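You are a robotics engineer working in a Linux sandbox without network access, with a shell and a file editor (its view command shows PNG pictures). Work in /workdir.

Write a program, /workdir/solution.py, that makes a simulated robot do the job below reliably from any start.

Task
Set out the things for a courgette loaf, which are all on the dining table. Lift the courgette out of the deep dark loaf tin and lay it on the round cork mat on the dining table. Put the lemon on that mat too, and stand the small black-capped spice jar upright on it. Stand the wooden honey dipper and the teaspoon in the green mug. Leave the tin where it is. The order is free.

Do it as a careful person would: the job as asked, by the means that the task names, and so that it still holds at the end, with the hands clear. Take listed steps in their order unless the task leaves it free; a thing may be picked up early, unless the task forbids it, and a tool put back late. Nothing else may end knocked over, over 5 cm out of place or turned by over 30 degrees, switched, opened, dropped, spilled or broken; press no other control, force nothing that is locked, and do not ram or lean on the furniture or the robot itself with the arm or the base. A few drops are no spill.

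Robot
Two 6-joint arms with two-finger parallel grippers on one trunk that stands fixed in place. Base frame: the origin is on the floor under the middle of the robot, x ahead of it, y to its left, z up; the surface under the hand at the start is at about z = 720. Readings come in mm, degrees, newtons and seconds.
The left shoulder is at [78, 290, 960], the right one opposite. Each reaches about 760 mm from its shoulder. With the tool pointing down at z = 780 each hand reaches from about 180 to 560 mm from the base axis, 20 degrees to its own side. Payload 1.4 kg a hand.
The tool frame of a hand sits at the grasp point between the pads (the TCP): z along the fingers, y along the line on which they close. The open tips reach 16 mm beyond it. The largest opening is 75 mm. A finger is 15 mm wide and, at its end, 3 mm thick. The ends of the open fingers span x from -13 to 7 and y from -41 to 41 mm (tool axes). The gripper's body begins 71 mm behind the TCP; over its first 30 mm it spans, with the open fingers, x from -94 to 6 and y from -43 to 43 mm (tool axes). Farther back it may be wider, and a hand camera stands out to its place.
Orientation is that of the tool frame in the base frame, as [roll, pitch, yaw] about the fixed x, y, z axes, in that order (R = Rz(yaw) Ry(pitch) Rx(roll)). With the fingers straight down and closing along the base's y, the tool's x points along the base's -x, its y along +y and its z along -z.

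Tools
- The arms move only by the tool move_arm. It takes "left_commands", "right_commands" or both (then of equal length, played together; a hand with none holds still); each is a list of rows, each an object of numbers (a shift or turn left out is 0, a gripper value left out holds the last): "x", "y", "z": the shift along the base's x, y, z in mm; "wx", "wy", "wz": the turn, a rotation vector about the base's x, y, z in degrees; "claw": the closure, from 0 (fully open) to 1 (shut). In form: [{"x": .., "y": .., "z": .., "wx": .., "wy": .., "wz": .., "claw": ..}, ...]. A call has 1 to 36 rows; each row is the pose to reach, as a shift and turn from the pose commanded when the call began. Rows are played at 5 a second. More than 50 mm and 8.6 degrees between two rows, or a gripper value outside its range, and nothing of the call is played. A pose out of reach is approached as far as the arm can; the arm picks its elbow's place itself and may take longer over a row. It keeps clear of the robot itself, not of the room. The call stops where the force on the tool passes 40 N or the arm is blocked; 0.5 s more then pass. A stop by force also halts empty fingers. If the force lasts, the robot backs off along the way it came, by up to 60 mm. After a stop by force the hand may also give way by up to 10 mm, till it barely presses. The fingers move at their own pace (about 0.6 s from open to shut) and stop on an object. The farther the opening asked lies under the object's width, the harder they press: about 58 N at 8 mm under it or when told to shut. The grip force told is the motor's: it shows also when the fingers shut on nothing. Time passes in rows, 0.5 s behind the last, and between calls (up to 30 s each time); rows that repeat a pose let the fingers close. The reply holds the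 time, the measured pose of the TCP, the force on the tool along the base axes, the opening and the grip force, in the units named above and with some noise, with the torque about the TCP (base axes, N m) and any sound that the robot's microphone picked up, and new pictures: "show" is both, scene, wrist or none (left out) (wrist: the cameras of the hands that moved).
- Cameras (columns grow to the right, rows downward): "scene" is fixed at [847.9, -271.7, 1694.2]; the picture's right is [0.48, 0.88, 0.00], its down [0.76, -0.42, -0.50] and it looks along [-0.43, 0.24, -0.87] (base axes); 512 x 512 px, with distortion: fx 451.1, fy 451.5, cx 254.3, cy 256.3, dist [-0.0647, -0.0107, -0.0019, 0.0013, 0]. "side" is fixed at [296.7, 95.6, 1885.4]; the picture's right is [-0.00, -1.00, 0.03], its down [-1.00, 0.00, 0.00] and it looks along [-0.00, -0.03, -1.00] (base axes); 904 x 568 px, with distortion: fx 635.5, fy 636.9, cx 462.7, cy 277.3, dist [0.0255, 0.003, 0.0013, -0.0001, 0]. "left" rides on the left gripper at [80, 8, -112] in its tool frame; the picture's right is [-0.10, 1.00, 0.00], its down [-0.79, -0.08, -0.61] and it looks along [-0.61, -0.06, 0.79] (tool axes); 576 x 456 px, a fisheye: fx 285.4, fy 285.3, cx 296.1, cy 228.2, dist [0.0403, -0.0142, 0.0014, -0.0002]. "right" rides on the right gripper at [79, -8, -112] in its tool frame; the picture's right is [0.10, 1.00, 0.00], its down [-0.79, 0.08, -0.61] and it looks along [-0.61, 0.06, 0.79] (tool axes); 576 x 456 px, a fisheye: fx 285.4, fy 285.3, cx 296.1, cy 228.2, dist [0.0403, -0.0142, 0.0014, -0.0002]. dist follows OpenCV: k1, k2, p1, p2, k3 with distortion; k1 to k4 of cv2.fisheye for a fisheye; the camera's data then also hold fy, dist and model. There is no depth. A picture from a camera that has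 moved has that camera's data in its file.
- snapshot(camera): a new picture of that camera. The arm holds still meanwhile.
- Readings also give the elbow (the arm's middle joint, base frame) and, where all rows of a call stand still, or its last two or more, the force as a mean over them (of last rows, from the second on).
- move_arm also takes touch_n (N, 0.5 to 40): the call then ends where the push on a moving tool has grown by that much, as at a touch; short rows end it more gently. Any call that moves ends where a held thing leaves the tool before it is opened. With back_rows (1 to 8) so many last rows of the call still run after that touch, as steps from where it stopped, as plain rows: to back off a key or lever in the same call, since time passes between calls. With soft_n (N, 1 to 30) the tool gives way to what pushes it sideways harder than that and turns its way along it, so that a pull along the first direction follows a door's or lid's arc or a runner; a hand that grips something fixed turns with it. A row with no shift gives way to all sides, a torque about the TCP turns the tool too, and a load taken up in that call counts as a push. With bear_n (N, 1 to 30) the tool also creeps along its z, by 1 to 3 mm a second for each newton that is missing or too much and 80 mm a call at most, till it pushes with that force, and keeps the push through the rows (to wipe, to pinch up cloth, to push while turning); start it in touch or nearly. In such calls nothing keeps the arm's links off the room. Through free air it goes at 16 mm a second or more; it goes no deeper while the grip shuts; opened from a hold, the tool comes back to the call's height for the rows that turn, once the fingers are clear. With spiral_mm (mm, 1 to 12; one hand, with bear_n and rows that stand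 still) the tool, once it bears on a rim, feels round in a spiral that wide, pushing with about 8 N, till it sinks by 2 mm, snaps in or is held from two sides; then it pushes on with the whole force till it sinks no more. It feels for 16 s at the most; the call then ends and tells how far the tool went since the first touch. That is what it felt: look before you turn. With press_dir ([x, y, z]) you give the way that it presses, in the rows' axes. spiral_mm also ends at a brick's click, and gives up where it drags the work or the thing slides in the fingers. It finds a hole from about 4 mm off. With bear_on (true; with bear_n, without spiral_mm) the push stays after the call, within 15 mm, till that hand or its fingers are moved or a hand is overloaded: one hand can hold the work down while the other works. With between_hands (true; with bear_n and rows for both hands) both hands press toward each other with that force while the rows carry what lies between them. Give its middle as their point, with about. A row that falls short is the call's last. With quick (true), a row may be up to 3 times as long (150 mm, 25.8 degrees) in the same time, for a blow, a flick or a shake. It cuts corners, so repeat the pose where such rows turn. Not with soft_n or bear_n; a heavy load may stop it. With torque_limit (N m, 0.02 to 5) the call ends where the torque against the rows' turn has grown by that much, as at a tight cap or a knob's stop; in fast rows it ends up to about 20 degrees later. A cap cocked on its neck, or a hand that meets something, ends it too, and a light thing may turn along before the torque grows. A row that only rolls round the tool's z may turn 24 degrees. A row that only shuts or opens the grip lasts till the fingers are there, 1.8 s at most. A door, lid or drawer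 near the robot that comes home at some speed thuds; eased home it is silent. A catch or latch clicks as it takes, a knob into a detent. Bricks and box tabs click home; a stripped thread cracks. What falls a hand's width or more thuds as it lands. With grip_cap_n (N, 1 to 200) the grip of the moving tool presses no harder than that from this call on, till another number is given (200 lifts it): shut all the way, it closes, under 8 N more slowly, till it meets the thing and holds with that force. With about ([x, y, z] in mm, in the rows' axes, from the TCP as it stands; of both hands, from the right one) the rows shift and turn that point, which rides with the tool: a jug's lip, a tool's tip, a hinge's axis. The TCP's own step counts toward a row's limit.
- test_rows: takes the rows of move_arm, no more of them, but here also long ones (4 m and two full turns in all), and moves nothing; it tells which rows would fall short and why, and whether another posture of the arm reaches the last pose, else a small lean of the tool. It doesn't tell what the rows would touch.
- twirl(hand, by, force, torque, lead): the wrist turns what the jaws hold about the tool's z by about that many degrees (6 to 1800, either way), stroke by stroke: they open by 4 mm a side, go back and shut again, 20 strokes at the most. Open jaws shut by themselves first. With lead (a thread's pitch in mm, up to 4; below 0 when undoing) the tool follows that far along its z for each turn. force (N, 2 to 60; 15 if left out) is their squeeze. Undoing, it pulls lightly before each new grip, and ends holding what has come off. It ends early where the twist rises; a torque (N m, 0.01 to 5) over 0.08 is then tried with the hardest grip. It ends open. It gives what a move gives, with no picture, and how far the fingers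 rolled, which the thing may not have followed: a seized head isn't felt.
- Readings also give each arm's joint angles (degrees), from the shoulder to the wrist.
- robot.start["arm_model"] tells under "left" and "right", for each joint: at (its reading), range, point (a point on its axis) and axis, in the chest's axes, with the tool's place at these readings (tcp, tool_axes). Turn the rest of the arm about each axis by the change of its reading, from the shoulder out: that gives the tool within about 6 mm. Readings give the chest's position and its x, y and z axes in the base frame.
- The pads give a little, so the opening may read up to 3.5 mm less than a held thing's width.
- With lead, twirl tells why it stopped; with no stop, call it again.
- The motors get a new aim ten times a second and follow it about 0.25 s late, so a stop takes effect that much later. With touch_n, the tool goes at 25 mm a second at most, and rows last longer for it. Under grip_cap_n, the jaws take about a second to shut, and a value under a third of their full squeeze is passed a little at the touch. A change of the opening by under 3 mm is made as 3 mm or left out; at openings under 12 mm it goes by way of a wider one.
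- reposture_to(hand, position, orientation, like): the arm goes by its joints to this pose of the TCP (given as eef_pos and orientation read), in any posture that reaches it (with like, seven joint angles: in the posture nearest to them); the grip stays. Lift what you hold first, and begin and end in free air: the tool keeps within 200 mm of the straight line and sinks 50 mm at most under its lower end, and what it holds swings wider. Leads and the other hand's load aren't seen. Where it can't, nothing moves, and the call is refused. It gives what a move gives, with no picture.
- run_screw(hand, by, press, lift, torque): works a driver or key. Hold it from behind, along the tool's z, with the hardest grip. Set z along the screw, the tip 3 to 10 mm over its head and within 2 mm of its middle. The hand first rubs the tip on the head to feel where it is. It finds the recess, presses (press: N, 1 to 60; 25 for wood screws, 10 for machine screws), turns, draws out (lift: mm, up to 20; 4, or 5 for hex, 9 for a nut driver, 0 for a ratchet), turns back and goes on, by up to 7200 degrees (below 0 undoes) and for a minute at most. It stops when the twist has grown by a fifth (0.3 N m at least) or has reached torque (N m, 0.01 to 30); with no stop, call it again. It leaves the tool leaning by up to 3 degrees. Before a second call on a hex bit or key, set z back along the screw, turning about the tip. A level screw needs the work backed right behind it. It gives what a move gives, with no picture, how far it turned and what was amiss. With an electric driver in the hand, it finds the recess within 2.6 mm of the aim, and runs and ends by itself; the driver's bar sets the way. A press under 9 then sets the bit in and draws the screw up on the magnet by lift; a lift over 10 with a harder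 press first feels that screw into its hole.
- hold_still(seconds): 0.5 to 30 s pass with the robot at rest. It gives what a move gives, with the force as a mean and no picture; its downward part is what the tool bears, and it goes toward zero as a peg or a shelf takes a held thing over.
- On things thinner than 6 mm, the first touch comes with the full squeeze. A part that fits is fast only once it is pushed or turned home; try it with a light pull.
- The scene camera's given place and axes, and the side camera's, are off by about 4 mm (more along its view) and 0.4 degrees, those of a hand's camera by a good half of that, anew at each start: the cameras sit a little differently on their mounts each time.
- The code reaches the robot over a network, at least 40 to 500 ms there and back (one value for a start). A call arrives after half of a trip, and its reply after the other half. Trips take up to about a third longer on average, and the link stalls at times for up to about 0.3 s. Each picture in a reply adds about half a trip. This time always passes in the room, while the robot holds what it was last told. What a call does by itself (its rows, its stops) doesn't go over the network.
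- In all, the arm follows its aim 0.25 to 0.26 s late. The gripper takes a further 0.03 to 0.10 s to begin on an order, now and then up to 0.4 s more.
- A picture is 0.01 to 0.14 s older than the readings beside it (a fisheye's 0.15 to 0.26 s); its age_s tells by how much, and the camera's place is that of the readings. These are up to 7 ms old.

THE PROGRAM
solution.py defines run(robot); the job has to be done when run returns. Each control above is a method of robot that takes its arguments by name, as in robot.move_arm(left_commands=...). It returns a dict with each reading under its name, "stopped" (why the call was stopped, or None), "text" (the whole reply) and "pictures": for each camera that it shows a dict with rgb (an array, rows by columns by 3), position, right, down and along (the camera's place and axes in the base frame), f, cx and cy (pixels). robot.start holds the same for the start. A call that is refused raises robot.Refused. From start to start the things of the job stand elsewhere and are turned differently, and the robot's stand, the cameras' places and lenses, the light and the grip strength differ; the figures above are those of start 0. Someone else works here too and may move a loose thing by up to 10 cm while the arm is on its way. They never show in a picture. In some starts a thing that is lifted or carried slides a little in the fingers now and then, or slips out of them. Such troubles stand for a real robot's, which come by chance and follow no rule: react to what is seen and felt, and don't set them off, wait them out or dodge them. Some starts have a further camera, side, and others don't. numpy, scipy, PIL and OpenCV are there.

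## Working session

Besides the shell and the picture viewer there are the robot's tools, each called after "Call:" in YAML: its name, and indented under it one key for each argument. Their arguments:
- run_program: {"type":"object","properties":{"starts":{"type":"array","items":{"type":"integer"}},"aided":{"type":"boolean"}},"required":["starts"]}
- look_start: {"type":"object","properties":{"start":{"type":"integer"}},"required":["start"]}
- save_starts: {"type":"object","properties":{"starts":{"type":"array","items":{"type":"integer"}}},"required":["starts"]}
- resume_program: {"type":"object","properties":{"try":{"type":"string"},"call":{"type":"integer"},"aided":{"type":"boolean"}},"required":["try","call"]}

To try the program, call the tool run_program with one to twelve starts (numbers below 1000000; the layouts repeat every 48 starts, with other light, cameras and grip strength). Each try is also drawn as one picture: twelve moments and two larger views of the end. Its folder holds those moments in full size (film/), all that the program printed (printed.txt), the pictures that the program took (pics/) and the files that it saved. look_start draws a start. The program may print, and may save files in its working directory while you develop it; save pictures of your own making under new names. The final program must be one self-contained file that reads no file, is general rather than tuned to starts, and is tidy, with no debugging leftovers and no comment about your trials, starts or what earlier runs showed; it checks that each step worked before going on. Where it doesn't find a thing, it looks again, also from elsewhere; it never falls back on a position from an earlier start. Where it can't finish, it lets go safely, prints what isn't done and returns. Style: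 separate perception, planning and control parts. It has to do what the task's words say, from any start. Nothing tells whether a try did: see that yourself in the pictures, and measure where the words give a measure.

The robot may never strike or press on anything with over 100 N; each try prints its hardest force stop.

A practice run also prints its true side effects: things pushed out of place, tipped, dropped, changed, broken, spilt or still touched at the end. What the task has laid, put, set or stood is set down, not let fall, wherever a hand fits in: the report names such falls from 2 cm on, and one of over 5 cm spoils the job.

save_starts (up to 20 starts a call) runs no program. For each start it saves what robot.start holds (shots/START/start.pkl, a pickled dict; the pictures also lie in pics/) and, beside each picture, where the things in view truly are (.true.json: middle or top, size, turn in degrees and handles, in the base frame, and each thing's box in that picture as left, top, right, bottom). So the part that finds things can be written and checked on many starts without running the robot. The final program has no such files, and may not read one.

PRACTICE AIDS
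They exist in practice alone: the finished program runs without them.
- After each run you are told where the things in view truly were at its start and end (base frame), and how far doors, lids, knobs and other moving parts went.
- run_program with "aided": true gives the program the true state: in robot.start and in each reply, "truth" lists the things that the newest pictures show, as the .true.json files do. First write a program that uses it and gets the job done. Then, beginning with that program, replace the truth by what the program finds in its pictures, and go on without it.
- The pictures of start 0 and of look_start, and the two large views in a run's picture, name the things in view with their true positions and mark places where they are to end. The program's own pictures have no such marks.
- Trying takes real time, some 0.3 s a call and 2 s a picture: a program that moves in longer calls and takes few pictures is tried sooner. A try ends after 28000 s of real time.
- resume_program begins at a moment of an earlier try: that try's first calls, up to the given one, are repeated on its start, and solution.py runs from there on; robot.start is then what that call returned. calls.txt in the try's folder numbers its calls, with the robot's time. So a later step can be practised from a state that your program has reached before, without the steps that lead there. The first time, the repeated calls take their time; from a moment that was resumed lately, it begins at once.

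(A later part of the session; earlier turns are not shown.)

```bash
cd /workdir/dev; cat parts/p2_planning*
```

```text
# ----------------------------------------------------------------------------
# Planning
# ----------------------------------------------------------------------------

LEAST_CLEARANCE = 2.5
HOVER = 65.0
# The clearance that a quick move should have at its ends, where the arm may stray by a centimetre.
TIGHT, ROOMY = 20.0, 28.0
# How high a thing is carried, and how far it may slide down in the fingers unnoticed.
LIFT, SLIDE = 45.0, 18.0
PAD_POINT = {"courgette": (-4, 0, 4), "lemon": (-7, 0, -2), "jar": (-8, 0, -4), "dipper": PINCH, "spoon": PINCH}
MAT_SPOTS = {"courgette": (0, -70), "lemon": (-70, 55), "jar": (55, 65)}
CAMERA_PLACE = np.array([79.0, 0.0, -111.5])
CLEAR_SIGHT = 22.0

# For each way of taking a thing, the least, the best and the greatest of: the
# place along the thing, the fingers' lean along it, their swing round it, their
# skew about the vertical, and their opening.
GRASP_RANGES = {
    "courgette": [(-30, -12, 5), (-45, 0, 45), (-25, 0, 25), (-6, 0, 6), (54, 68, 75)],
    "lemon": [(-5, 0, 5), (-60, 0, 60), (-50, 0, 50), (-42, 0, 42), (66, 75, 75)],
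    "standing jar": [(-2, 0, 6), (-92, -65, -15), (-180, 0, 180), (0, 0, 0), (60, 75, 75)],
    "jar": [(-14, -8, -2), (-50, 0, 50), (-45, 0, 45), (-15, 0, 15), (58, 70, 75)],
    "dipper": [(-50, -32, 12), (-45, 0, 50), (-30, 0, 30), (-65, 0, 65), (24, 40, 62)],
    "spoon": [(-42, -28, 20), (-45, 0, 50), (-30, 0, 30), (-65, 0, 65), (20, 36, 62)],
    "press on the head": [(5, 44, 50), (-40, 0, 40), (-35, 0, 35), (-90, 0, 90), (0, 0, 0)],
    "press on the handle": [(-62, -55, -25), (-40, 0, 40), (-35, 0, 35), (-90, 0, 90), (0, 0, 0)],
}
FREE_ANGLE = {"standing jar": 2, "press on the head": 3, "press on the handle": 3}
# Behind this place the spoon's handle lies too flat on the table to be pinched.
SPOON_ARCH = -36.0


class Choices:
    """A record whose fields are single values or equally long arrays."""

    def __getitem__(self, index):
        return type(self)(*(value[index] for value in vars(self).values()))

    def __len__(self):
        return len(self.cost)


@dataclass
class Grasp(Choices):
    """The tool's pose, its pose in the thing's frame once the fingers have shut,
    their opening before, the way up from there, and a cost."""
    tool: Pose
    hold: Pose
    opening: np.ndarray
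    lift: np.ndarray
    cost: np.ndarray

    def backed(self, distance):
        return self.tool.shifted(-distance * self.tool.R[..., 2])

    def hover(self, thing):
        """The pose from which the hand comes down, with its fingertips higher than the thing."""
        tool = self.backed(HOVER)
        return tool.shifted(np.maximum(thing.highest() + 28 - tool.p[..., 2:], 0) * Z)


@dataclass
class Spot(Choices):
    """The frame in which a thing is to end, the way back from there, and a cost."""
    frame: Pose
    entry: np.ndarray
    cost: np.ndarray


def crowding(clearance, wanted=14.0):
    return np.where(clearance < LEAST_CLEARANCE, np.inf, 6 * (np.maximum(wanted - clearance, 0) / wanted) ** 2)


def beam_distance(points):
    return box_distance(np.abs(points - BEAM_CENTRE) - BEAM_HALF) - 2


def trailed(thing, along, shifts):
    """The frames of a utensil that is drawn by a place along it, while its far end trails."""
    lead = thing.centre + along * thing.axis
    behind = lead - thing.ends()[int(along < 0)]
    axes = turn(Z, azimuth(behind + shifts) - azimuth(behind)) @ thing.frame().R
    return Pose(lead + shifts - along * axes[..., 0], axes)


def release_opening(name):
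    return {"courgette": 66.0, "lemon": FULL_OPENING, "jar": 66.0}.get(name, 26.0)


def held_opening(name):
    return 2 * float(np.interp(-20, *OUTLINES[name].T))


class Planner:
    """Chooses grasps, places, viewpoints and paths for one arm among the known things.
    The leeway lets the hand come that much closer to the tin."""

    def __init__(self, linkage, joint_error, scene, other_arm=(), leeway=0.0):
        self.linkage = linkage
        self.joints = linkage.joints
        self.body = body_balls(linkage.side)
        self.joint_error = joint_error
        self.scene = scene
        self.other_arm = other_arm
        self.leeway = leeway
        self.random = np.random.default_rng(scene.looks)

    def joint_room(self, q):
        motors = q - self.joint_error
        return np.nan_to_num(np.minimum(motors - JOINT_LOW, JOINT_HIGH - motors), nan=-30.0)

    def strain(self, q):
        """A cost that grows near the joints' limits and is infinite beyond them."""
        room = self.joint_room(q)
        cost = 3 * (np.maximum(1 - room / [10, 10, 22, 10, 20, 10], 0) ** 2).sum(-1)
        return np.where(room.min(-1) < 0, np.inf, cost)

    def _gap(self, centres, radii, skip=(), floor=True):
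        """The least distance of balls from the robot, the things and the table."""
        gap = np.minimum(beam_distance(centres), length(centres[..., :2] - self.linkage.base.p[:2]) - 55)
        for part in self.other_arm:
            gap = np.minimum(gap, part.distance(centres))
        for name, thing in self.scene.things.items():
            if name not in skip and (floor or name != "mat"):
                near = (length(centres - thing.centre) < thing.size + radii + 50) & (
                    centres[..., 2] < thing.highest() + radii + 50)
                gap[near] = np.minimum(gap[near], thing.distance(centres[near]) + self.leeway * (name == "tin"))
        if floor:
            gap = np.minimum(gap, centres[..., 2] - (TABLE_Z if self.scene.things else MUG_RIM))
        return np.minimum((gap - radii).min(-1), 50)

    def hand_gap(self, q, opening, around=None, held=None):
        """The arm's clearance. The fingers' ends may be at a thing that they are around,
        and then also at the table. The robot itself shuns its beam by its readings."""
        q = np.nan_to_num(q)
        fingers, radii = finger_balls(opening)
        centres = self.linkage.tool(q).place(fingers)
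        ends = radii < 4
        body, body_radii = self.linkage.balls(q)
        nominal = NOMINAL[self.linkage.side].tool(q - self.joint_error)
        return np.min([(beam_distance(nominal.place(fingers)) - radii).min(-1),
                       (beam_distance(nominal.place(self.body[:, :3])) - self.body[:, 3]).min(-1),
                       self._gap(body, body_radii, (held,)),
                       self._gap(centres[..., ~ends, :], radii[~ends], (held,)),
                       self._gap(centres[..., ends, :], radii[ends], (held, around), floor=around is None)], 0)

    def load_gap(self, thing, frames, skip=(), floor=True):
        along, radii = thing.balls()
        return self._gap(frames.place(np.outer(along, X)), radii, (thing.name, *skip), floor)

    # Grasps

    def _settled(self, thing, tool, opening):
        """Moves tools along their fingers so that these touch the table for a thin
        thing and stay above it for a thick one. Also tells how far they went on."""
        centres, radii = finger_balls(opening)
        support = self.scene.support(thing)
        height = (tool.place(centres)[..., 2] - radii).min(-1) - support
        thin = thing.name in UTENSILS and thing.lowest() < support + 6 and abs(thing.axis[2]) < 0.2
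        drop = height if thin else np.minimum(height - 5, 0)
        return tool.shifted(tool.R[..., 2] * (drop / np.maximum(-tool.R[..., 2, 2], 0.3))[..., None]), drop

    def _ways_in(self, thing, grasps):
        return np.array([self.joints(tool) for tool in (*map(grasps.backed, (0, 20, 42)), grasps.hover(thing))])

    def _hands_at(self, thing, samples, flips):
        """The hand's poses that the samples describe, the places of the thing between
        the fingers, and how far the tools went on along these."""
        along, lean, swing, skew, opening = samples.T
        pivot = thing.centre + along[:, None] * thing.axis
        twist = Pose(pivot - apply(turn(Z, skew), pivot), turn(Z, skew))
        frames = twist * thing.frame()
        axes = frames.R @ turn(X, swing) @ turn(Y, -lean) @ np.diag([1.0, -1, -1]) @ turn(Z, 180 * flips)
        tool, drop = self._settled(thing, Pose(pivot - apply(axes, PAD_POINT[thing.name]), axes), opening)
        return Grasp(tool, frames.inverse() * tool, opening, np.zeros_like(pivot), np.zeros(len(pivot))), pivot, drop

    def _grasps_from(self, thing, samples, flips):
        """The grasps that the samples describe, and by how much each is within what is possible."""
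        grasps, pivot, drop = self._hands_at(thing, samples, flips)
        tool, opening, skew = grasps.tool, grasps.opening, samples[:, 3]
        ways = self._ways_in(thing, grasps)
        room = self.joint_room(ways).min((0, 2))
        fingers, radii = finger_balls(opening)
        play = (thing.distance(tool.place(fingers)) - radii).min(-1)
        tips = tool.place(np.stack([np.outer(opening, side * Y / 2) + 16 * Z for side in (-1, 1)], 1))
        reach = 4 - (tips[..., 2].max(-1) - pivot[:, 2]) if thing.name in UTENSILS else 12 + drop
        if thing.name == "spoon":
            reach = np.minimum(reach, 0.6 * ((tips.mean(1) - thing.centre) @ thing.axis - SPOON_ARCH))
        gap = np.full(len(pivot), -20.0)
        near = np.flatnonzero((room > -6) & (reach > -6) & (play > -2))
        gap[near] = self.hand_gap(ways[:, near], opening[near], around=thing.name).min(0)
        if not thing.upright:
            gap = np.minimum(gap, self.load_gap(thing, tool * grasps.hold.inverse(), floor=False)
                             + 8 + 60 / (1 + np.abs(skew)))
        grasps.cost = (self.strain(ways).max(0) + crowding(gap) + crowding(play, 12.0) + np.where(reach < 0, np.inf, 0)
                       + (np.minimum(drop, 0) / 7) ** 2)
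        if thing.name in UTENSILS:
            head_hidden = grasps.hold.R[:, 0, 0] < 0
            grasps.cost += 2 * np.exp(-np.abs(reach) / 2) + 1.5 * head_hidden
        return grasps, np.min([gap - LEAST_CLEARANCE, play - LEAST_CLEARANCE, reach, room], 0)

    def _sampled(self, thing, way, build):
        """The best of random hand poses; where few are possible, the samples close in on these."""
        low, best, high = np.array(GRASP_RANGES[way], float).T
        spread = np.maximum(high - low, 1e-6) * [0.25, 0.3, 0.16, 0.08, 0.25]
        if way in FREE_ANGLE:
            spread[FREE_ANGLE[way]] = 2000
        plain = np.clip(best + self.random.normal(size=(2000, 5)) * spread * [1, 1, 1, 0.3, 1], low, high)
        samples = np.vstack([plain, self.random.uniform(low, high, (3000, 5))])
        flips = self.random.integers(0, 2, len(samples))
        for shrink in (0.1, 0.06, 0.04, 0.03, None):
            grasps, margin = build(thing, samples, flips)
            grasps.cost = grasps.cost + 0.25 * dot((samples - best) / spread, (samples - best) / spread)
            if (margin > 4).sum() > 60 or shrink is None:
                break
            parents = np.argsort(0.2 * np.abs(samples[:, 3]) / spread[3] - np.minimum(margin, 8))[:100].repeat(12)
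            jitter = shrink * (high - low) * self.random.normal(size=(len(parents), 5))
            jitter[::12] = 0
            samples, flips = np.clip(samples[parents] + jitter, low, high), flips[parents]
        order = np.argsort(grasps.cost)[:500]
        return grasps[order[np.isfinite(grasps.cost[order])]]

    def grasps(self, thing):
        way = "standing jar" if thing.upright else thing.name
        return self._with_lifts(thing, self._sampled(thing, way, self._grasps_from))

    def _with_lifts(self, thing, grasps):
        """Adds to each grasp the best way to lift the thing clear."""
        if not len(grasps):
            return grasps
        in_tin = self.scene.in_tin(thing)
        height = TABLE_Z + 84 + SLIDE - thing.lowest() if in_tin else LIFT
        back = -grasps.tool.R[..., 2] / np.maximum(-grasps.tool.R[..., 2, 2], 0.6)[..., None]
        lifts = height * np.array([np.broadcast_to(way, back.shape) for way in (Z, back, Z + 0.7 * X)])
        lifts = lifts[:1] if in_tin else lifts
        costs = np.zeros(lifts.shape[:2])
        for part in (0.5, 1.0):
            tools = grasps.tool.shifted(part * lifts)
            q = self.joints(tools)
            gap = self.hand_gap(q, held_opening(thing.name), thing.name, thing.name)
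            if not in_tin:
                gap = np.minimum(gap, self.load_gap(thing, tools * grasps.hold.inverse(), floor=False) + 6)
            costs = np.maximum(costs, self.strain(q) + crowding(gap))
        costs = 0.5 * costs + 0.3 * np.arange(len(lifts))[:, None]
        grasps = replace(grasps, lift=lifts[costs.argmin(0), np.arange(len(grasps))], cost=grasps.cost + costs.min(0))
        return grasps[np.isfinite(grasps.cost)]

    def _presses_from(self, thing, samples, flips):
        """The like of _grasps_from, for shut fingers that are set on the thing."""
        presses = self._hands_at(thing, samples, flips)[0]
        ways = self._ways_in(thing, presses)
        gap = self.hand_gap(ways, 0.0, thing.name).min(0)
        presses.cost = self.strain(ways).max(0) + crowding(gap)
        return presses, np.minimum(gap - LEAST_CLEARANCE, self.joint_room(ways).min((0, 2)))

    def drag(self, thing):
        """For a utensil that lies too tight to be pinched: shut fingers on it, and in
        place of the lift a shift that draws it into the open. None if there is none."""
        best, lowest = None, np.inf
        for way in ("press on the head", "press on the handle"):
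            presses = self._sampled(thing, way, self._presses_from)[:60:3]
            for shift, cost in zip(*self._slides(thing, presses.hold.p[0, 0])) if len(presses) else ():
                tools = [presses.tool.shifted(part * shift) for part in (0.1, 0.2, 0.4, 0.6, 0.8, 1)]
                q = np.array([self.joints(tool) for tool in (*tools, presses.hover(thing).shifted(shift))])
                costs = cost + presses.cost + (self.strain(q) + crowding(self.hand_gap(q, 0.0, thing.name) + 2)).max(0)
                if costs.min() < lowest:
                    best, lowest = replace(presses[costs.argmin()], lift=shift), costs.min()
        return best

    def _slides(self, thing, along):
        """Shifts by which a utensil may be drawn over the table, and their costs."""
        direction, distance = grid(np.arange(0, 360, 10), np.arange(50, 301, 50))
        shifts = distance[:, None] * heading(direction)
        frames = trailed(thing, along, np.linspace(0, 1, 16)[:, None, None] * shifts)
        xy = frames.p[..., :2]
        margins = np.array([self.load_gap(thing, frames, floor=False), self.scene.edge_room(xy) - 45,
                            length(xy - self.scene.things["mat"].centre[:2]) - MAT_RADIUS - 55])
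        free = (margins > np.minimum(margins[:, :1], 0) - 4).all((0, 1))
        above_handle = frames[-1].place(-30 * X[None]) + 65 * Z
        room = self._gap(above_handle, np.array([25.0]), (thing.name,), floor=False)
        backwards = np.maximum(-np.sign(along) * heading(direction) @ thing.axis, 0)
        return shifts[free], (3 * crowding(room, 50.0) + distance / 150 + 4 * backwards ** 2)[free]

    def regrasp(self, grasp, old, new):
        """The same grasp on a thing that has proved to lie a little elsewhere, or None."""
        change = (azimuth(new.axis) - azimuth(old.axis) + 180) % 360 - 180
        for swing in [0.0] if old.upright else [change] + [0.0] * int(abs(change) < 8):
            pivot = (grasp.tool.p - old.centre) @ old.axis
            tool = Pose(new.centre + pivot * new.axis, turn(Z, swing)) * grasp.tool.shifted(
                -old.centre - pivot * old.axis)
            moved = replace(grasp, tool=self._settled(new, tool, grasp.opening)[0])
            q = np.array([self.joints(moved.backed(back)) for back in (0, 20, 42)])
            if self.joint_room(q).min() > -1 and self.hand_gap(q, grasp.opening, around=new.name).min() > 0.5:
                return moved
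        return None

    # Places

    def _spots_on(self, thing, rests, xy, z, cost):
        """Frames of a thing at rest at level places, in every direction."""
        index, turns = pairs(len(xy), 24 * len(rests))
        models = [rest(thing.name, (0, 0), direction, z).frame() for rest in rests for direction in range(0, 360, 15)]
        frames = Pose(np.array([model.p for model in models]), np.array([model.R for model in models]))[turns]
        frames.p[:, :2] = xy[index]
        cost = cost[index] + crowding(self.load_gap(thing, frames, floor=False) - 8, 40.0)
        return Spot(frames, np.tile(LIFT * Z, (len(index), 1)), cost)

    def spots_on_mat(self, thing):
        middle = self.scene.things["mat"].centre[:2]
        offsets = np.column_stack(grid(np.arange(-120, 121, 24), np.arange(-120, 121, 24)))
        offsets = offsets[length(offsets) < 125]
        spots = self._spots_on(thing, [standing if thing.name == "jar" else lying], middle + offsets, MAT_Z,
                               (length(offsets - MAT_SPOTS[thing.name]) / 60) ** 2)
        spots.cost = spots.cost + crowding(self.scene.mat_room(thing, spots.frame) - 18, 25.0)
        return spots[np.isfinite(spots.cost)]

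    def spots_on_table(self, thing):
        """Free places on the bare table, where a thing can be put to be taken anew with ease.
        A jar that has fallen over is easy to stand up once its cap points to the arm."""
        xy = np.column_stack(grid(np.arange(270, 720, 30), np.arange(-420, 540, 30)))
        reach = length(xy - self.linkage.base.p[:2])
        usable = (self.scene.edge_room(xy) > 55) & (reach < 620)
        rests, easy_reach = ([standing, lying], 520) if thing.name == "jar" else ([lying], 380)
        goal = self.scene.things["mug" if thing.name in UTENSILS else "mat"].centre[:2]
        cost = ((reach - easy_reach) / 90) ** 2 + (length(xy - goal) / 300) ** 2
        spots = self._spots_on(thing, rests, xy[usable], TABLE_Z, cost[usable])
        if thing.name == "jar":
            cap = spots.frame.R[:, :2, 0]
            spots.cost += 14 * length(cap) + 6 * dot(cap, unit((spots.frame.p - self.linkage.base.p)[:, :2]))
        ends = spots.frame.place(np.outer(thing.outline[[0, -1], 0], X))[..., :2]
        off_mat = (length(ends - self.scene.things["mat"].centre[:2]) - MAT_RADIUS).min(-1)
        spots.cost = spots.cost + crowding(np.minimum(self.scene.edge_room(ends).min(-1) - 25, off_mat - 15), 25.0)
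        return spots[np.isfinite(spots.cost)]

    def spots_in_mug(self, thing):
        """Frames of a utensil that stands head down in the mug, leaning a little."""
        mug = self.scene.things["mug"]
        lean, towards, aside, spin, above = grid([3, 10, 17, 22], np.arange(0, 360, 30), [-11, 0, 11],
                                                 np.arange(0, 360, 15), [1, 11])
        axes = turn(Z, towards) @ turn(Y, 90 + lean) @ turn(X, spin)
        middle = np.array([*mug.centre[:2], MUG_FLOOR + 45]) + aside[:, None] * heading(towards + 90)
        tips = middle + axes[..., 0] * ((45 - above) / np.cos(np.radians(lean)))[:, None]
        frames = Pose(tips - thing.outline[-1, 0] * axes[..., 0], axes)
        entry = np.array([*mug.centre[:2], MUG_RIM + 12 + SLIDE]) - tips
        along, radii = thing.balls()
        wall = other = np.full(len(lean), np.inf)
        for part in np.linspace(0, 1, 6):
            way = frames.shifted(part * entry)
            wall = np.minimum(wall, (mug.distance(way.place(np.outer(along, X))) - radii).min(-1))
            other = np.minimum(other, self.load_gap(thing, way, ("mug",), floor=False))
        cost = 0.6 * crowding(wall, 20.0) + (np.maximum(6 - other, 0) / 12) ** 2 + 0.3 * (lean < 5) + above / 12
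        return Spot(frames, entry, cost)[np.isfinite(cost)]

    def goal_spots(self, thing):
        return self.spots_in_mug(thing) if thing.name in UTENSILS else self.spots_on_mat(thing)

    def _place_costs(self, hold, spots, start):
        """Costs, as far as the joints tell, of bringing holds to spots. A utensil
        had best lean away from the hand, and so from the next one."""
        tool = spots.frame * hold
        q = self.joints(tool)
        cost = spots.cost + np.maximum(self.strain(q), self.strain(self.joints(tool.shifted(spots.entry))))
        leaning = dot(spots.frame.R[:, :2, 0], unit(tool.R[:, :2, 2])) * (spots.frame.R[:, 2, 0] < -0.7)
        return cost + 3 * leaning + np.nan_to_num(length((q - start) / [150, 150, 150, 120, 80, 200]))

    def place_cost(self, name, tool, entry):
        """The cost of the arm's closeness to things on its way in and out."""
        shut, spread = held_opening(name), release_opening(name)
        ways = [(tool, spread), (tool.shifted(0.5 * entry), shut), (tool.shifted(entry), shut),
                (tool.shifted(-30 * tool.R[..., 2]), spread), (tool.shifted(-HOVER * tool.R[..., 2]), spread)]
        costs = []
        for way, opening in ways:
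            q = self.joints(way)
            costs.append(np.where(np.isinf(self.strain(q)), np.inf, crowding(self.hand_gap(q, opening, name, name))))
        return np.max(costs, 0)

    def _cheapest(self, name, holds, spots, costs):
        """Checks pairs of a hold and a spot for clearance, from the cheapest on."""
        order = np.argsort(costs)
        order = order[np.isfinite(costs[order])][:4000]
        best, lowest = None, np.inf
        for first in range(0, len(order), 250):
            batch = order[first:first + 250]
            if costs[batch[0]] >= lowest - 0.3:
                break
            total = costs[batch] + self.place_cost(name, spots.frame[batch] * holds[batch], spots.entry[batch])
            if total.min() < lowest:
                best, lowest = batch[total.argmin()], total.min()
        return best, lowest

    def pick_and_place(self, thing, grasps, spots):
        """The best grasp and spot, and their cost; None and infinity if there are none."""
        if not len(grasps) or not len(spots):
            return None, None, np.inf
        count = len(grasps) * len(spots)
        picked, placed = np.divmod(self.random.choice(count, min(count, 90000), replace=False), len(spots))
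        holds, spots = grasps.hold[picked], spots[placed]
        costs = grasps.cost[picked] + self._place_costs(holds, spots, self.joints(grasps.tool)[picked])
        best, cost = self._cheapest(thing.name, holds, spots, costs)
        return (None, None, np.inf) if best is None else (grasps[picked[best]], spots[best], cost)

    def to_goal(self, thing):
        return self.pick_and_place(thing, self.grasps(thing), self.goal_spots(thing))[0]

    def to_better_place(self, thing):
        return self.pick_and_place(thing, self.grasps(thing), self.spots_on_table(thing))[0]

    def place(self, load, q, spots):
        """The best spot for a thing in the hand (given in the tool's frame), or None."""
        if not len(spots):
            return None
        holds = load.frame().inverse()[None][np.zeros(len(spots), int)]
        best, _ = self._cheapest(load.name, holds, spots, self._place_costs(holds, spots, q))
        return None if best is None else spots[best]

    # Ways and viewpoints

    def standoff(self, tool, openings, load=None):
        """A short, safe shift from a tight place to a roomier one; zero if there is no need or no way."""
        ways = unit(np.vstack([Z, -tool.R[:, 2], *(heading(np.arange(0, 360, 45)) + up * Z for up in (2.5, 1, 0.2))]))
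        distances = np.arange(0, 101, 10)[:, None]
        shifts = distances[..., None] * ways
        tools = tool.shifted(shifts)
        q = self.joints(tools)
        gap, room = np.min([self.hand_gap(q, opening) for opening in openings], 0), self.joint_room(q).min(-1)
        if load is not None:
            gap = np.minimum(gap, self.load_gap(load, tools * load.frame(), floor=False))
        safe = np.minimum.accumulate((gap > np.minimum(gap[0], 12) - 1) & (room >= np.minimum(room[0], 2)))
        merit = np.minimum(gap, ROOMY) - 0.1 * distances - np.cumsum(crowding(np.maximum(gap, LEAST_CLEARANCE)), 0)
        return shifts.reshape(-1, 3)[np.where(safe, merit, -np.inf).argmax() if gap[0, 0] < TIGHT else 0]

    def path(self, start, goal, openings, load=None):
        """Joint angles along a free curve that stays low and short, or None.
        The fingers go from the first opening to the second on the way."""
        if np.isnan(goal).any():
            return None
        ends = self.linkage.tool(np.array([start, goal]))
        shifts = np.column_stack(grid([0, 90], [0], [0, 45, 90, 150, 230]))
        handles = [self.joints(ends[k].shifted(shifts)) for k in (0, 1)]
        handles = np.stack([handle[index] for handle, index in zip(handles, pairs(len(shifts), len(shifts)))], 1)
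        handles = handles[np.isfinite(handles).all((1, 2))]
        t = np.linspace(0, 1, 25)
        weights = np.column_stack([(1 - t) ** 3, 3 * t * (1 - t) ** 2, 3 * t * t * (1 - t), t ** 3])
        opening = np.where(t < 0.7, max(openings), openings[1])
        best, lowest = None, np.inf
        for spread in (16.0, 9.0, 5.0, None):
            knots = np.concatenate([np.broadcast_to(start, (len(handles), 1, 6)), handles,
                                    np.broadcast_to(goal, (len(handles), 1, 6))], 1)
            curves = weights @ knots
            danger, cost = self._path_costs(curves, opening, load)
            cost = cost + 20 * danger
            if np.where(danger > 0, np.inf, cost).min() < lowest:
                index = np.where(danger > 0, np.inf, cost).argmin()
                best, lowest = curves[index], cost[index]
            if lowest < 6 or spread is None:
                break
            handles = handles[np.argsort(cost)[:10]].repeat(15, 0)
            handles = handles + spread * self.random.normal(size=handles.shape)
        return best

    def _path_costs(self, curves, opening, load):
        """How far each curve is from being safe, and its cost. Near its ends a curve
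        may be as close to things as these are."""
        tools = self.linkage.tool(curves)
        gap = self.hand_gap(curves, opening)
        cost = length(np.diff(tools.p, axis=1)).sum(1) / 400 + length(np.diff(curves, axis=1)).sum(1) / 300
        if load is not None:
            frames = tools * load.frame()
            gap = np.min([gap, self.load_gap(load, frames), self.load_gap(load, frames.shifted(-SLIDE * Z))], 0)
            cost += (frames.p[..., 2].max(1) - frames.p[:, [0, -1], 2].max(1)) / 50
            cost += np.maximum(50 - self.scene.edge_room(frames.p[..., :2]), 0).mean(1) / 10
        gone, to_go = (length(tools.p - tools.p[:, [k]]) + 2 * length(curves - curves[:, [k]]) for k in (0, -1))
        wanted, least = (np.minimum(most, np.minimum(gap[:, [0]] + slope * gone, gap[:, [-1]] + slope * to_go))
                         for most, slope in ((32, 0.3), (12, 0.03)))
        room = self.joint_room(curves).min(-1)
        danger = np.maximum(least - 2 - gap, np.minimum(room[:, [0, -1]].min(1, keepdims=True), 0) - 0.1 - room)
        return np.maximum(danger, 0).max(1), cost + 10 * (np.maximum(wanted - gap, 0) / 25).max(1) ** 2

    def way_out(self, q, opening, around):
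        """The pose to which the hand can draw back most safely."""
        tool = self.linkage.tool(q)
        ways = unit(np.outer([1, 1, 0.4, 0], -tool.R[:, 2]) + np.outer([0, 0.4, 1, 1], Z))
        ways = np.vstack([HOVER * ways, 0.5 * HOVER * ways])
        q = self.joints(tool.shifted(np.array([0.3, 0.6, 1.0])[:, None, None] * ways))
        gaps = np.minimum(self.hand_gap(q, opening, around, around), 8).sum(0)
        return tool.shifted(ways[(gaps + np.minimum(self.joint_room(q).min((0, 2)), 0) - 0.3 * np.arange(8)).argmax()])

    def viewpoint(self, start, target, distance, slopes=(0, 15, 30, 45), preferred=None, avoid=()):
        """Joint angles from which the hand's camera sees the target clear of the fingers, or None.
        A line of sight is preferred along the given one, and unlike those to avoid."""
        bearing, slope, roll, far = grid(np.arange(0, 360, 20), slopes, np.arange(0, 360, 30), [0.85, 1.0, 1.3])
        axes = turn(Z, bearing) @ turn(Y, 180 - slope) @ turn(Z, roll)
        sight = axes[..., 2]
        eyes = target - (far * distance)[:, None] * sight
        axes = axes @ turn(Y, CLEAR_SIGHT)
        q = self.joints(Pose(eyes - axes @ CAMERA_PLACE, axes))
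        cost = (self.strain(q) + np.nan_to_num(length((q - start) / 120)) + 4 * np.abs(far - 1)
                + (slope - slopes[0]) / 40 + np.where(behind_beam(eyes, target), np.inf, 0))
        if preferred is not None:
            cost += 4 * (1 - np.abs(sight @ preferred))
        for other in avoid:
            cost += 4 * np.maximum(1 - angle_between(sight, other) / 35, 0)
        order = np.argsort(cost)[:300]
        order = order[np.isfinite(cost[order])]
        line = target - np.linspace(60, distance, 12)[:, None] * sight[order, None]
        blocked = self._gap(line, np.zeros(12), UTENSILS, floor=False) < 12
        cost = cost[order] + crowding(self.hand_gap(q[order], FULL_OPENING) - 15, 25.0) + 5 * blocked
        return q[order[cost.argmin()]] if np.isfinite(cost).any() else None
```

```bash
cd /workdir/dev; cat parts/p4_job.py; cat parts/p3_control.py
```

```text
# ----------------------------------------------------------------------------
# The job
# ----------------------------------------------------------------------------

# The things in the order of work, each with the arm that is tried first.
USUAL_SIDE = {"courgette": "right", "lemon": "right", "jar": "right", "dipper": "left", "spoon": "left"}
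OTHER_SIDE = {"left": "right", "right": "left"}
GRIP_FORCE = {"courgette": 16, "lemon": 10, "jar": 20, "dipper": 15, "spoon": 7}
HELD_WIDTH = {"courgette": (28, 54), "lemon": (42, 72), "jar": (30, 52), "dipper": (3, 16), "spoon": (1.1, 16)}
LEAST_SQUEEZE = 2.0
# A spoon that has rolled between the fingers is held by its faces, and then firmly.
FLAT_WIDTH, FLAT_FORCE = 4.0, 35
MASS = {"courgette": 0.25, "lemon": 0.11, "jar": 0.1, "dipper": 0.02, "spoon": 0.02}
SURVEY = {"left": [(540, 260), (400, 60), (270, 200)], "right": [(500, -160), (470, 60), (270, -20)]}
OUTSKIRTS = [(380, 330), (650, 120), (350, -260), (650, -200), (560, -420), (230, 100)]
PARKED = np.array([60.0, -5, 95, 80, 0, 0])
ROUNDS, ATTEMPTS = 3, 5
LEEWAY = 4.0


class Job:
    """Sets the things out one by one. After a setback it lets go, looks and tries anew."""

    def __init__(self, robot):
        self.robot = robot
        self.calibration = Calibration()
        self.arms = {side: Arm(robot, side, self.calibration) for side in SIDE}
        self.scene = Scene(self.calibration)
        self.missing = set()
        self.leeway = 0.0

    # Looking

    def view(self, name):
        """A new view of a camera, and whether the camera's place could be checked in it."""
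        camera = Camera(self.robot.snapshot(camera=name)["pictures"][name])
        others = [(arm.linkage, arm.joints, arm.opening) for arm in self.arms.values() if arm.side != name]
        if name == "scene":
            hidden = arms_mask(self.calibration.scene_camera(camera), others)
            if self.calibration.map is None:
                self.calibration.take_map(camera, hidden)
            return View(name, self.calibration.scene_camera(camera), hidden, self.calibration), True
        arm = self.arms[name]
        hidden = (hand_mask(self.calibration.mounted(name, camera, arm.motors), arm.opening)
                  | arms_mask(self.calibration.hand_camera(name, camera, arm.motors), others))
        checked = self.calibration.register(name, camera, arm.motors, hidden)
        return View(name, self.calibration.hand_camera(name, camera, arm.motors), hidden, self.calibration), checked

    def look(self, *names):
        views = [self.view(name)[0] for name in names]
        loads = [arm.load.moved(arm.tool) for arm in self.arms.values() if arm.load]
        self.scene.update(views, *loads)
        return views

    def survey(self):
        """Looks over the table with every camera, which also shows where the hands truly are."""
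        self.park_both()
        views = [self.view("scene")]
        for arm in self.arms.values():
            for xy in SURVEY[arm.side]:
                with suppress(Setback):
                    self.visit(arm, np.array([*xy, TABLE_Z]), 340)
                    views.append(self.view(arm.side))
        self.scene.update([view for view, checked in views if checked])

    def find(self, name):
        """Looks for a thing from ever other places, till it is seen."""
        thing, lines = self.scene.things.get(name), []
        targets = [thing.centre] * 3 if thing else []
        targets += [np.array([*xy, TABLE_Z]) for xy in SURVEY["left"] + SURVEY["right"] + OUTSKIRTS]
        for count, target in enumerate(targets):
            if self.scene.is_sure(name) or name in self.missing:
                break
            with suppress(Setback):
                if count == 2:
                    self.park_both()
                    self.look("scene")
                if not self.scene.is_sure(name):
                    arm = self.arms["left" if target[1] > 30 else "right"]
                    self.visit(arm, target, 400 if name == "tin" else 270, avoid=lines[-2:])
                    lines.append(target - self.look(arm.side, "scene")[0].camera.pose.p)
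        if not self.scene.is_sure(name) and name not in self.missing:
            print(f"{name}: not found")
            self.missing.add(name)

    # Moving

    def planner(self, arm):
        other = self.arms[OTHER_SIDE[arm.side]]
        elbow, wrist, tool = other.linkage.frames(other.joints)
        parts = [Capsule(other.linkage.base.p, elbow, 60), Capsule(elbow, wrist.p, 60),
                 Capsule(wrist.p, tool.p, 60), Capsule(*tool.place(np.array([[-75.0, 0, -90], [80, 0, -120]])), 45)]
        return Planner(arm.linkage, arm.joint_error, self.scene, parts, self.leeway)

    def travel(self, arm, goal, opening=FULL_OPENING):
        """Goes to joint angles; out of a tight place it first goes slowly."""
        planner, openings = self.planner(arm), (arm.opening, arm.opening if arm.load else opening)
        standoff = planner.standoff(arm.tool, openings, arm.load)
        if standoff.any():
            arm.straight(arm.tool.shifted(standoff))
        path = planner.path(arm.joints, goal, openings, arm.load)
        if path is None:
            raise Setback("there is no free way")
        arm.follow(path, opening=None if arm.load else opening)

    def draw_back(self, arm, name=None):
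        arm.straight(self.planner(arm).way_out(arm.joints, arm.opening, name))

    def park(self, arm):
        goal = PARKED * [SIDE[arm.side], 1, 1, 1, 1, 1]
        for _ in range(3):
            if length(goal - arm.motors) < 6:
                return
            try:
                self.travel(arm, goal + arm.joint_error)
            except Setback:
                with suppress(Setback):
                    self.draw_back(arm)

    def park_both(self):
        for arm in self.arms.values():
            self.park(arm)

    def visit(self, arm, target, distance, **wishes):
        self.park(self.arms[OTHER_SIDE[arm.side]])
        q = self.planner(arm).viewpoint(arm.joints, target, distance, **wishes)
        if q is None:
            raise Setback("there is no viewpoint")
        self.travel(arm, q)

    # Taking

    def choose(self, name):
        """An arm and a grasp that get the thing to its goal, else such as get it to a better place."""
        thing = self.scene.things[name]
        plans = [Planner.to_goal, Planner.to_better_place] + [Planner.drag] * (name in UTENSILS)
        sides = USUAL_SIDE[name], OTHER_SIDE[USUAL_SIDE[name]]
        for leeway, plan, side in product((0.0, LEEWAY), plans, sides):
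            self.leeway = leeway
            self.park(self.arms[OTHER_SIDE[side]])
            grasp = plan(self.planner(self.arms[side]), thing)
            if grasp is not None:
                self.leeway += LEEWAY / 2
                return self.arms[side], grasp
        return None, None

    def aim_anew(self, arm, name, grasp):
        """Looks at the thing from where the hand is and adapts the grasp to what is seen."""
        before = self.scene.things[name]
        self.look(arm.side)
        seen = self.scene.things[name]
        if not self.scene.is_sure(name) or length(seen.ends() - before.ends()).max() > 18:
            raise Setback("it isn't where it was")
        grasp = self.planner(arm).regrasp(grasp, before, seen)
        if grasp is None:
            raise Setback("there is no room for the hand")
        return grasp

    def reach(self, arm, name, grasp, height):
        """Brings the hand to a height above a grasp, looking on the way. Returns the grasp as adapted."""
        hover = grasp.hover(self.scene.things[name])
        standoff, above = self.planner(arm).standoff(hover, [grasp.opening]), height * Z
        self.travel(arm, arm.linkage.joints(hover.shifted(standoff)), grasp.opening)
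        if standoff.any():
            grasp = self.aim_anew(arm, name, grasp)
            for shift in (standoff, 0):
                arm.settle(grasp.hover(self.scene.things[name]).shifted(shift), 4)
        for back in (30, 0):
            grasp = self.aim_anew(arm, name, grasp)
            arm.settle(grasp.backed(back).shifted(above), 2.5)
        grasp = self.aim_anew(arm, name, grasp)
        if length(grasp.tool.p + above - arm.tool.p) > 4:
            arm.settle(grasp.tool.shifted(above), 2.5)
        return grasp

    def drag(self, arm, name, grasp):
        """Draws a utensil over the table under the shut fingertips."""
        thing = self.scene.things[name]
        self.reach(arm, name, grasp, 18)
        arm.bear_down()
        self.scene.take(name)
        self.scene.release(Thing.at(name, trailed(thing, grasp.hold.p[0], grasp.lift)))
        arm.straight(arm.tool.shifted(grasp.lift), **ON_THE_TABLE)

    def take(self, arm, name, grasp):
        """Picks a thing up. Returns the spot from which it came."""
        grasp = self.reach(arm, name, grasp, 5 * (name in UTENSILS))
        if name in UTENSILS:
            arm.bear_down()
        if arm.tool.p[2] > grasp.tool.p[2] + 8:
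            raise Setback("the fingers don't get down to it")
        arm.grip(GRIP_FORCE[name], on_the_table=name in UTENSILS)
        if name == "spoon" and arm.opening < FLAT_WIDTH:
            arm.grip(FLAT_FORCE)
        if arm.squeeze < LEAST_SQUEEZE or not HELD_WIDTH[name][0] < arm.opening < HELD_WIDTH[name][1]:
            raise Setback("the fingers didn't get it")
        drift = (grasp.tool.p - arm.tool.p) @ arm.tool.R * [1, 0, 1]
        arm.load = Thing.at(name, grasp.hold.inverse().shifted(drift))
        self.calibration.load[arm.side] = MASS[name]
        self.scene.take(name)
        origin = Spot(arm.tool * arm.load.frame(), grasp.lift, 0.0)
        with suppress(Setback):
            arm.settle(arm.tool.shifted(grasp.lift), 6)
        return origin

    # Putting

    @staticmethod
    def holds(arm):
        return not arm.slipped and arm.opening > HELD_WIDTH["spoon"][0]

    def check_load(self, arm):
        """Makes sure that the thing is still in the hand, and looks round."""
        if not self.holds(arm):
            raise Setback("it slipped from the fingers")
        self.look(arm.side, "scene")

    def go_above(self, arm, spot):
        self.travel(arm, arm.linkage.joints((spot.frame * arm.load.frame().inverse()).shifted(spot.entry)))

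    def lay_down(self, arm, spot):
        """Lowers the load onto a spot, if nothing has been moved meanwhile."""
        self.go_above(arm, spot)
        before = dict(self.scene.things)
        self.check_load(arm)
        if any(length(thing.centre - before.get(name, thing).centre) > 20 for name, thing in self.scene.things.items()):
            raise Setback("something has been moved")
        arm.land(spot.frame * arm.load.frame().inverse())

    def check_mug(self, arm, expected):
        """Makes sure that the mug is near a place, and tells how far it is off."""
        self.check_load(arm)
        shift = self.scene.things["mug"].centre - expected
        if not self.scene.is_sure("mug") or length(shift) > 12:
            raise Setback("the mug isn't where it was")
        return shift

    def stand_in_mug(self, arm, spot):
        """Lowers a utensil head first to the mug's floor, allowing for how it now sits in the fingers."""
        planned = self.scene.things["mug"].centre
        self.go_above(arm, spot)
        shift = self.check_mug(arm, planned)
        before, arm.load = arm.load, self.scene.backdrop.in_hand(arm.load, arm.tool)
        tool = spot.frame.shifted(shift) * before.frame().inverse()
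        tool = tool.shifted(tool.R @ (before.head - arm.load.head))
        if angle_between(before.axis, arm.load.axis) > 15 or np.isinf(
                self.planner(arm).place_cost(before.name, tool, spot.entry)):
            raise Setback("it has moved too far in the fingers")
        arm.settle(tool.shifted(spot.entry), 2.5)
        arm.straight(tool.shifted(0.55 * spot.entry))
        self.check_mug(arm, planned + shift)
        arm.straight(tool, pressing=True)
        if arm.load.moved(arm.tool).lowest() > MUG_FLOOR + 38:
            raise Setback("something is in its way in the mug")
        arm.relax()

    def deliver(self, arm, origin):
        """Sets the load down at its goal; failing that on the table, or where it came from."""
        choices = [Planner.goal_spots] * 3 + [Planner.spots_on_table] * 2 + [None] * 2
        while choices:
            spots = choices.pop(0)
            into_mug = spots is Planner.goal_spots and arm.load.name in UTENSILS
            try:
                self.check_load(arm)
                if into_mug and not self.scene.is_sure("mug"):
                    raise Setback("the mug isn't in sight")
                planner = self.planner(arm)
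                spot = planner.place(arm.load, arm.joints, spots(planner, arm.load)) if spots else origin
                if spot is not None:
                    return (self.stand_in_mug if into_mug else self.lay_down)(arm, spot)
                choices = [other for other in choices if other is not spots]
            except Setback as setback:
                if not self.holds(arm):
                    raise
                print(f"{arm.load.name}: {setback}")
                with suppress(Setback):
                    rise = (MUG_RIM + 12 + SLIDE if into_mug else MAT_Z + LIFT) - arm.load.moved(arm.tool).lowest()
                    arm.straight(arm.tool.shifted(max(rise, 0) * Z))
                    if into_mug and not self.scene.is_sure("mug"):
                        self.go_above(arm, origin)
        load = arm.load.moved(arm.tool)
        arm.land(arm.tool.shifted((self.scene.support(load) - load.lowest()) * Z))

    def let_go(self, arm, name):
        if arm.load:
            self.scene.release(arm.load.moved(arm.tool))
            arm.load, self.calibration.load[arm.side] = None, 0.0
        with suppress(Setback):
            if arm.gripping:
                arm.open(max(release_opening(name), arm.opening + 6))
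            self.draw_back(arm, name)

    # The whole

    def set_out(self, name):
        """Brings one thing to its goal, and looks whether it is there."""
        for _ in range(ATTEMPTS):
            for other in WEIGHTS:
                self.find(other)
            needed = [name, "mug"] if name in UTENSILS else [name]
            if self.scene.is_done(name) or not all(map(self.scene.is_sure, needed)):
                return
            arm, grasp = self.choose(name)
            if arm is None:
                print(f"{name}: no hand can take it")
                return
            try:
                if grasp.opening:
                    self.deliver(arm, self.take(arm, name, grasp))
                else:
                    self.drag(arm, name, grasp)
                self.let_go(arm, name)
                if name not in UTENSILS:
                    self.look(arm.side, "scene")
            except Setback as setback:
                print(f"{name}: {setback}")
                self.let_go(arm, name)
                self.scene.doubted.add(name)
        self.find(name)

    def run(self):
        self.survey()
        for _ in range(ROUNDS):
            self.missing.clear()
            for name in USUAL_SIDE:
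                self.set_out(name)
            self.park_both()
            self.look("scene")
            undone = [name for name in USUAL_SIDE if not self.scene.is_done(name)]
            if not undone:
                return
        print("Not done:", ", ".join(undone))


def run(robot):
    Job(robot).run()


# ----------------------------------------------------------------------------
# Control
# ----------------------------------------------------------------------------

MOST_ROWS = 36
# Paces: the most that the tool shifts, that it turns and that a joint turns in one row.
FREE_PACE, LOADED_PACE, NEAR_PACE = (42.0, 7.5, 12.0), (30.0, 6.5, 9.0), (11.0, 3.5, 2.0)
FRICTION = np.array([0.26, 0.065, 0.1, 0.25, 0.35, 0.32])
FRICTION_PER_NM = np.array([0.0, 0.07, 0.08, 0.17, 0.15, 0.0])
ON_THE_TABLE = {"bear_n": 3, "press_dir": [0, 0, -1]}


class Setback(Exception):
    """A step did not work as planned."""


class Arm:
    """Drives one arm and its gripper. Poses and joint angles are the true ones,
    as far as the calibration knows them."""

    def __init__(self, robot, side, calibration):
        self.robot = robot
        self.side = side
        self.calibration = calibration
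        self.reply = robot.start
        self.lag = np.zeros(6)
        self.load = None
        self.gripping = self.slipped = False

    @property
    def reading(self):
        axes = Rotation.from_euler("xyz", self.reply[f"{self.side}_orientation"], degrees=True).as_matrix()
        return Pose(np.array(self.reply[f"{self.side}_eef_pos"], float), axes)

    @property
    def motors(self):
        angles, mirror = self.reply[f"{self.side}_joint angles"], -SIDE[self.side]
        coarse = np.array([mirror * angles[0], angles[1], angles[3], angles[4],
                           mirror * (angles[5] - 90), mirror * angles[6]])
        fine = NOMINAL[self.side].joints(self.reading)
        return fine if (np.abs(fine - coarse) < 1).all() else coarse

    @property
    def joint_error(self):
        return self.calibration.joint_error(self.side, self.motors)

    @property
    def joints(self):
        return self.motors + self.joint_error

    @property
    def linkage(self):
        return self.calibration.linkage(self.side)

    @property
    def tool(self):
        return self.linkage.tool(self.joints)

    @property
    def opening(self):
        return self.reply[f"{self.side}_gripper_width"]

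    @property
    def squeeze(self):
        return self.reply[f"{self.side}_finger_force"]

    def _call(self, rows, **options):
        try:
            self.reply = self.robot.move_arm(**{f"{self.side}_commands": rows}, **options)
        except self.robot.Refused as refusal:
            raise Setback(f"a move was refused: {refusal}") from refusal
        if self.reply["stopped"]:
            self.slipped |= "left the tool" in self.reply["stopped"]
            raise Setback(f"a move was stopped: {self.reply['stopped']}")

    def _friction(self, motors):
        """The angles by which the joints trail their commands."""
        return FRICTION + FRICTION_PER_NM * np.abs(NOMINAL[self.side].torques(motors, 0.0))

    def _play(self, commands, opening=None, pressing=False, **options):
        """Plays joint commands. In free air the lag behind them can only be friction's."""
        claw = {} if opening is None else {"claw": float(np.clip(1 - opening / FULL_OPENING, 0, 1))}
        while len(commands):
            origin, poses = NOMINAL[self.side].tool(self.motors + self.lag), NOMINAL[self.side].tool(commands)
            steps = np.hstack([poses.p - origin.p, rotation_vector(poses.R @ origin.R.T)])[:MOST_ROWS]
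            count = np.append(length(steps[:, 3:]) < 160, False).argmin()
            self.lag = np.zeros(6)
            self._call([dict(zip(("x", "y", "z", "wx", "wy", "wz"), step.tolist()), **claw) for step in steps[:count]],
                       **options)
            most = np.inf if pressing else self._friction(self.motors) + 0.3
            self.lag, commands = np.clip(commands[count - 1] - self.motors, -most, most), commands[count:]
            if length(self.reading.p - poses.p[count - 1]) > 60:
                raise Setback("the arm fell short of its aim")

    def follow(self, path, pace=None, **manner):
        """Follows joint angles, with a soft start and stop. Each joint's command leads by its friction."""
        pace = pace or (FREE_PACE if self.load is None else LOADED_PACE)
        path = np.array([q - self.calibration.joint_error(self.side, q - self.joint_error) for q in path])
        path[0], lags = self.motors, [self.lag]
        for before, after in zip(path, path[1:]):
            band, lag = self._friction(after), lags[-1]
            lags.append(np.clip(lag + 3 * (after - before), np.minimum(-band, lag), np.maximum(band, lag)))
        path = path + lags
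        poses = NOMINAL[self.side].tool(path)
        steps = [length(np.diff(poses.p, axis=0)), length(rotation_vector(poses.R[1:] @ transposed(poses.R[:-1]))),
                 np.abs(np.diff(path, axis=0)).max(1)]
        progress = np.append(0, np.cumsum((np.transpose(steps) / pace).max(1) + 1e-6))
        rows = np.arange(int(np.ceil(progress[-1])) + 2)
        speeds = np.minimum(np.minimum(rows, rows[::-1]) + 0.5, 2)
        moments = progress[-1] * np.cumsum(speeds) / speeds.sum()
        self._play(np.column_stack([np.interp(moments, progress, q) for q in path.T]), **manner)

    def straight(self, goal, **manner):
        path = self.linkage.joints(self.tool.towards(goal, np.linspace(0, 1, 9)))
        path = path[np.isfinite(path).all(1)]
        if len(path) < 7:
            raise Setback("a pose is out of reach")
        self.follow(path, NEAR_PACE, **manner)

    def settle(self, goal, within):
        """Goes straight to a pose and corrects what friction leaves."""
        misses = []
        for attempt in range(6):
            self.straight(goal)
            misses.append(goal.p - self.tool.p)
            if length(misses[-1]) < within + 0.6 * attempt:
                break
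            if attempt > 1 and length(sum(misses[-3:])) > 30:
                raise Setback("something holds the hand back")

    def land(self, goal):
        """Sinks through a pose, step by step, till what the hand holds bears it up."""
        self.straight(goal.shifted(28 * Z))
        for height in np.arange(21, -30, -7):
            before = self.tool.p[2]
            self.straight(goal.shifted(height * Z), pressing=True)
            if self.tool.p[2] > max(goal.p[2] + height + 4, before - 3):
                return self.relax()
        raise Setback("nothing bears it up")

    def relax(self):
        """Takes back what the command lies beyond the arm."""
        self._play(self.motors[None])

    def bear_down(self):
        """Sets the fingertips lightly on the table."""
        self._call([{"z": 0.0}] * 6, **ON_THE_TABLE)

    def grip(self, force, on_the_table=False):
        """Shuts the fingers, which they do slowly under a small force."""
        self.gripping, self.slipped = True, False
        rows = [{"claw": 1.0}] * (14 if force < 8 else 8)
        self._call(rows, grip_cap_n=force, **(ON_THE_TABLE if on_the_table else {}))

    def open(self, opening):
        self.gripping = False
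        self._call([{"claw": max(1 - opening / FULL_OPENING, 0.0)}] * 2)
```

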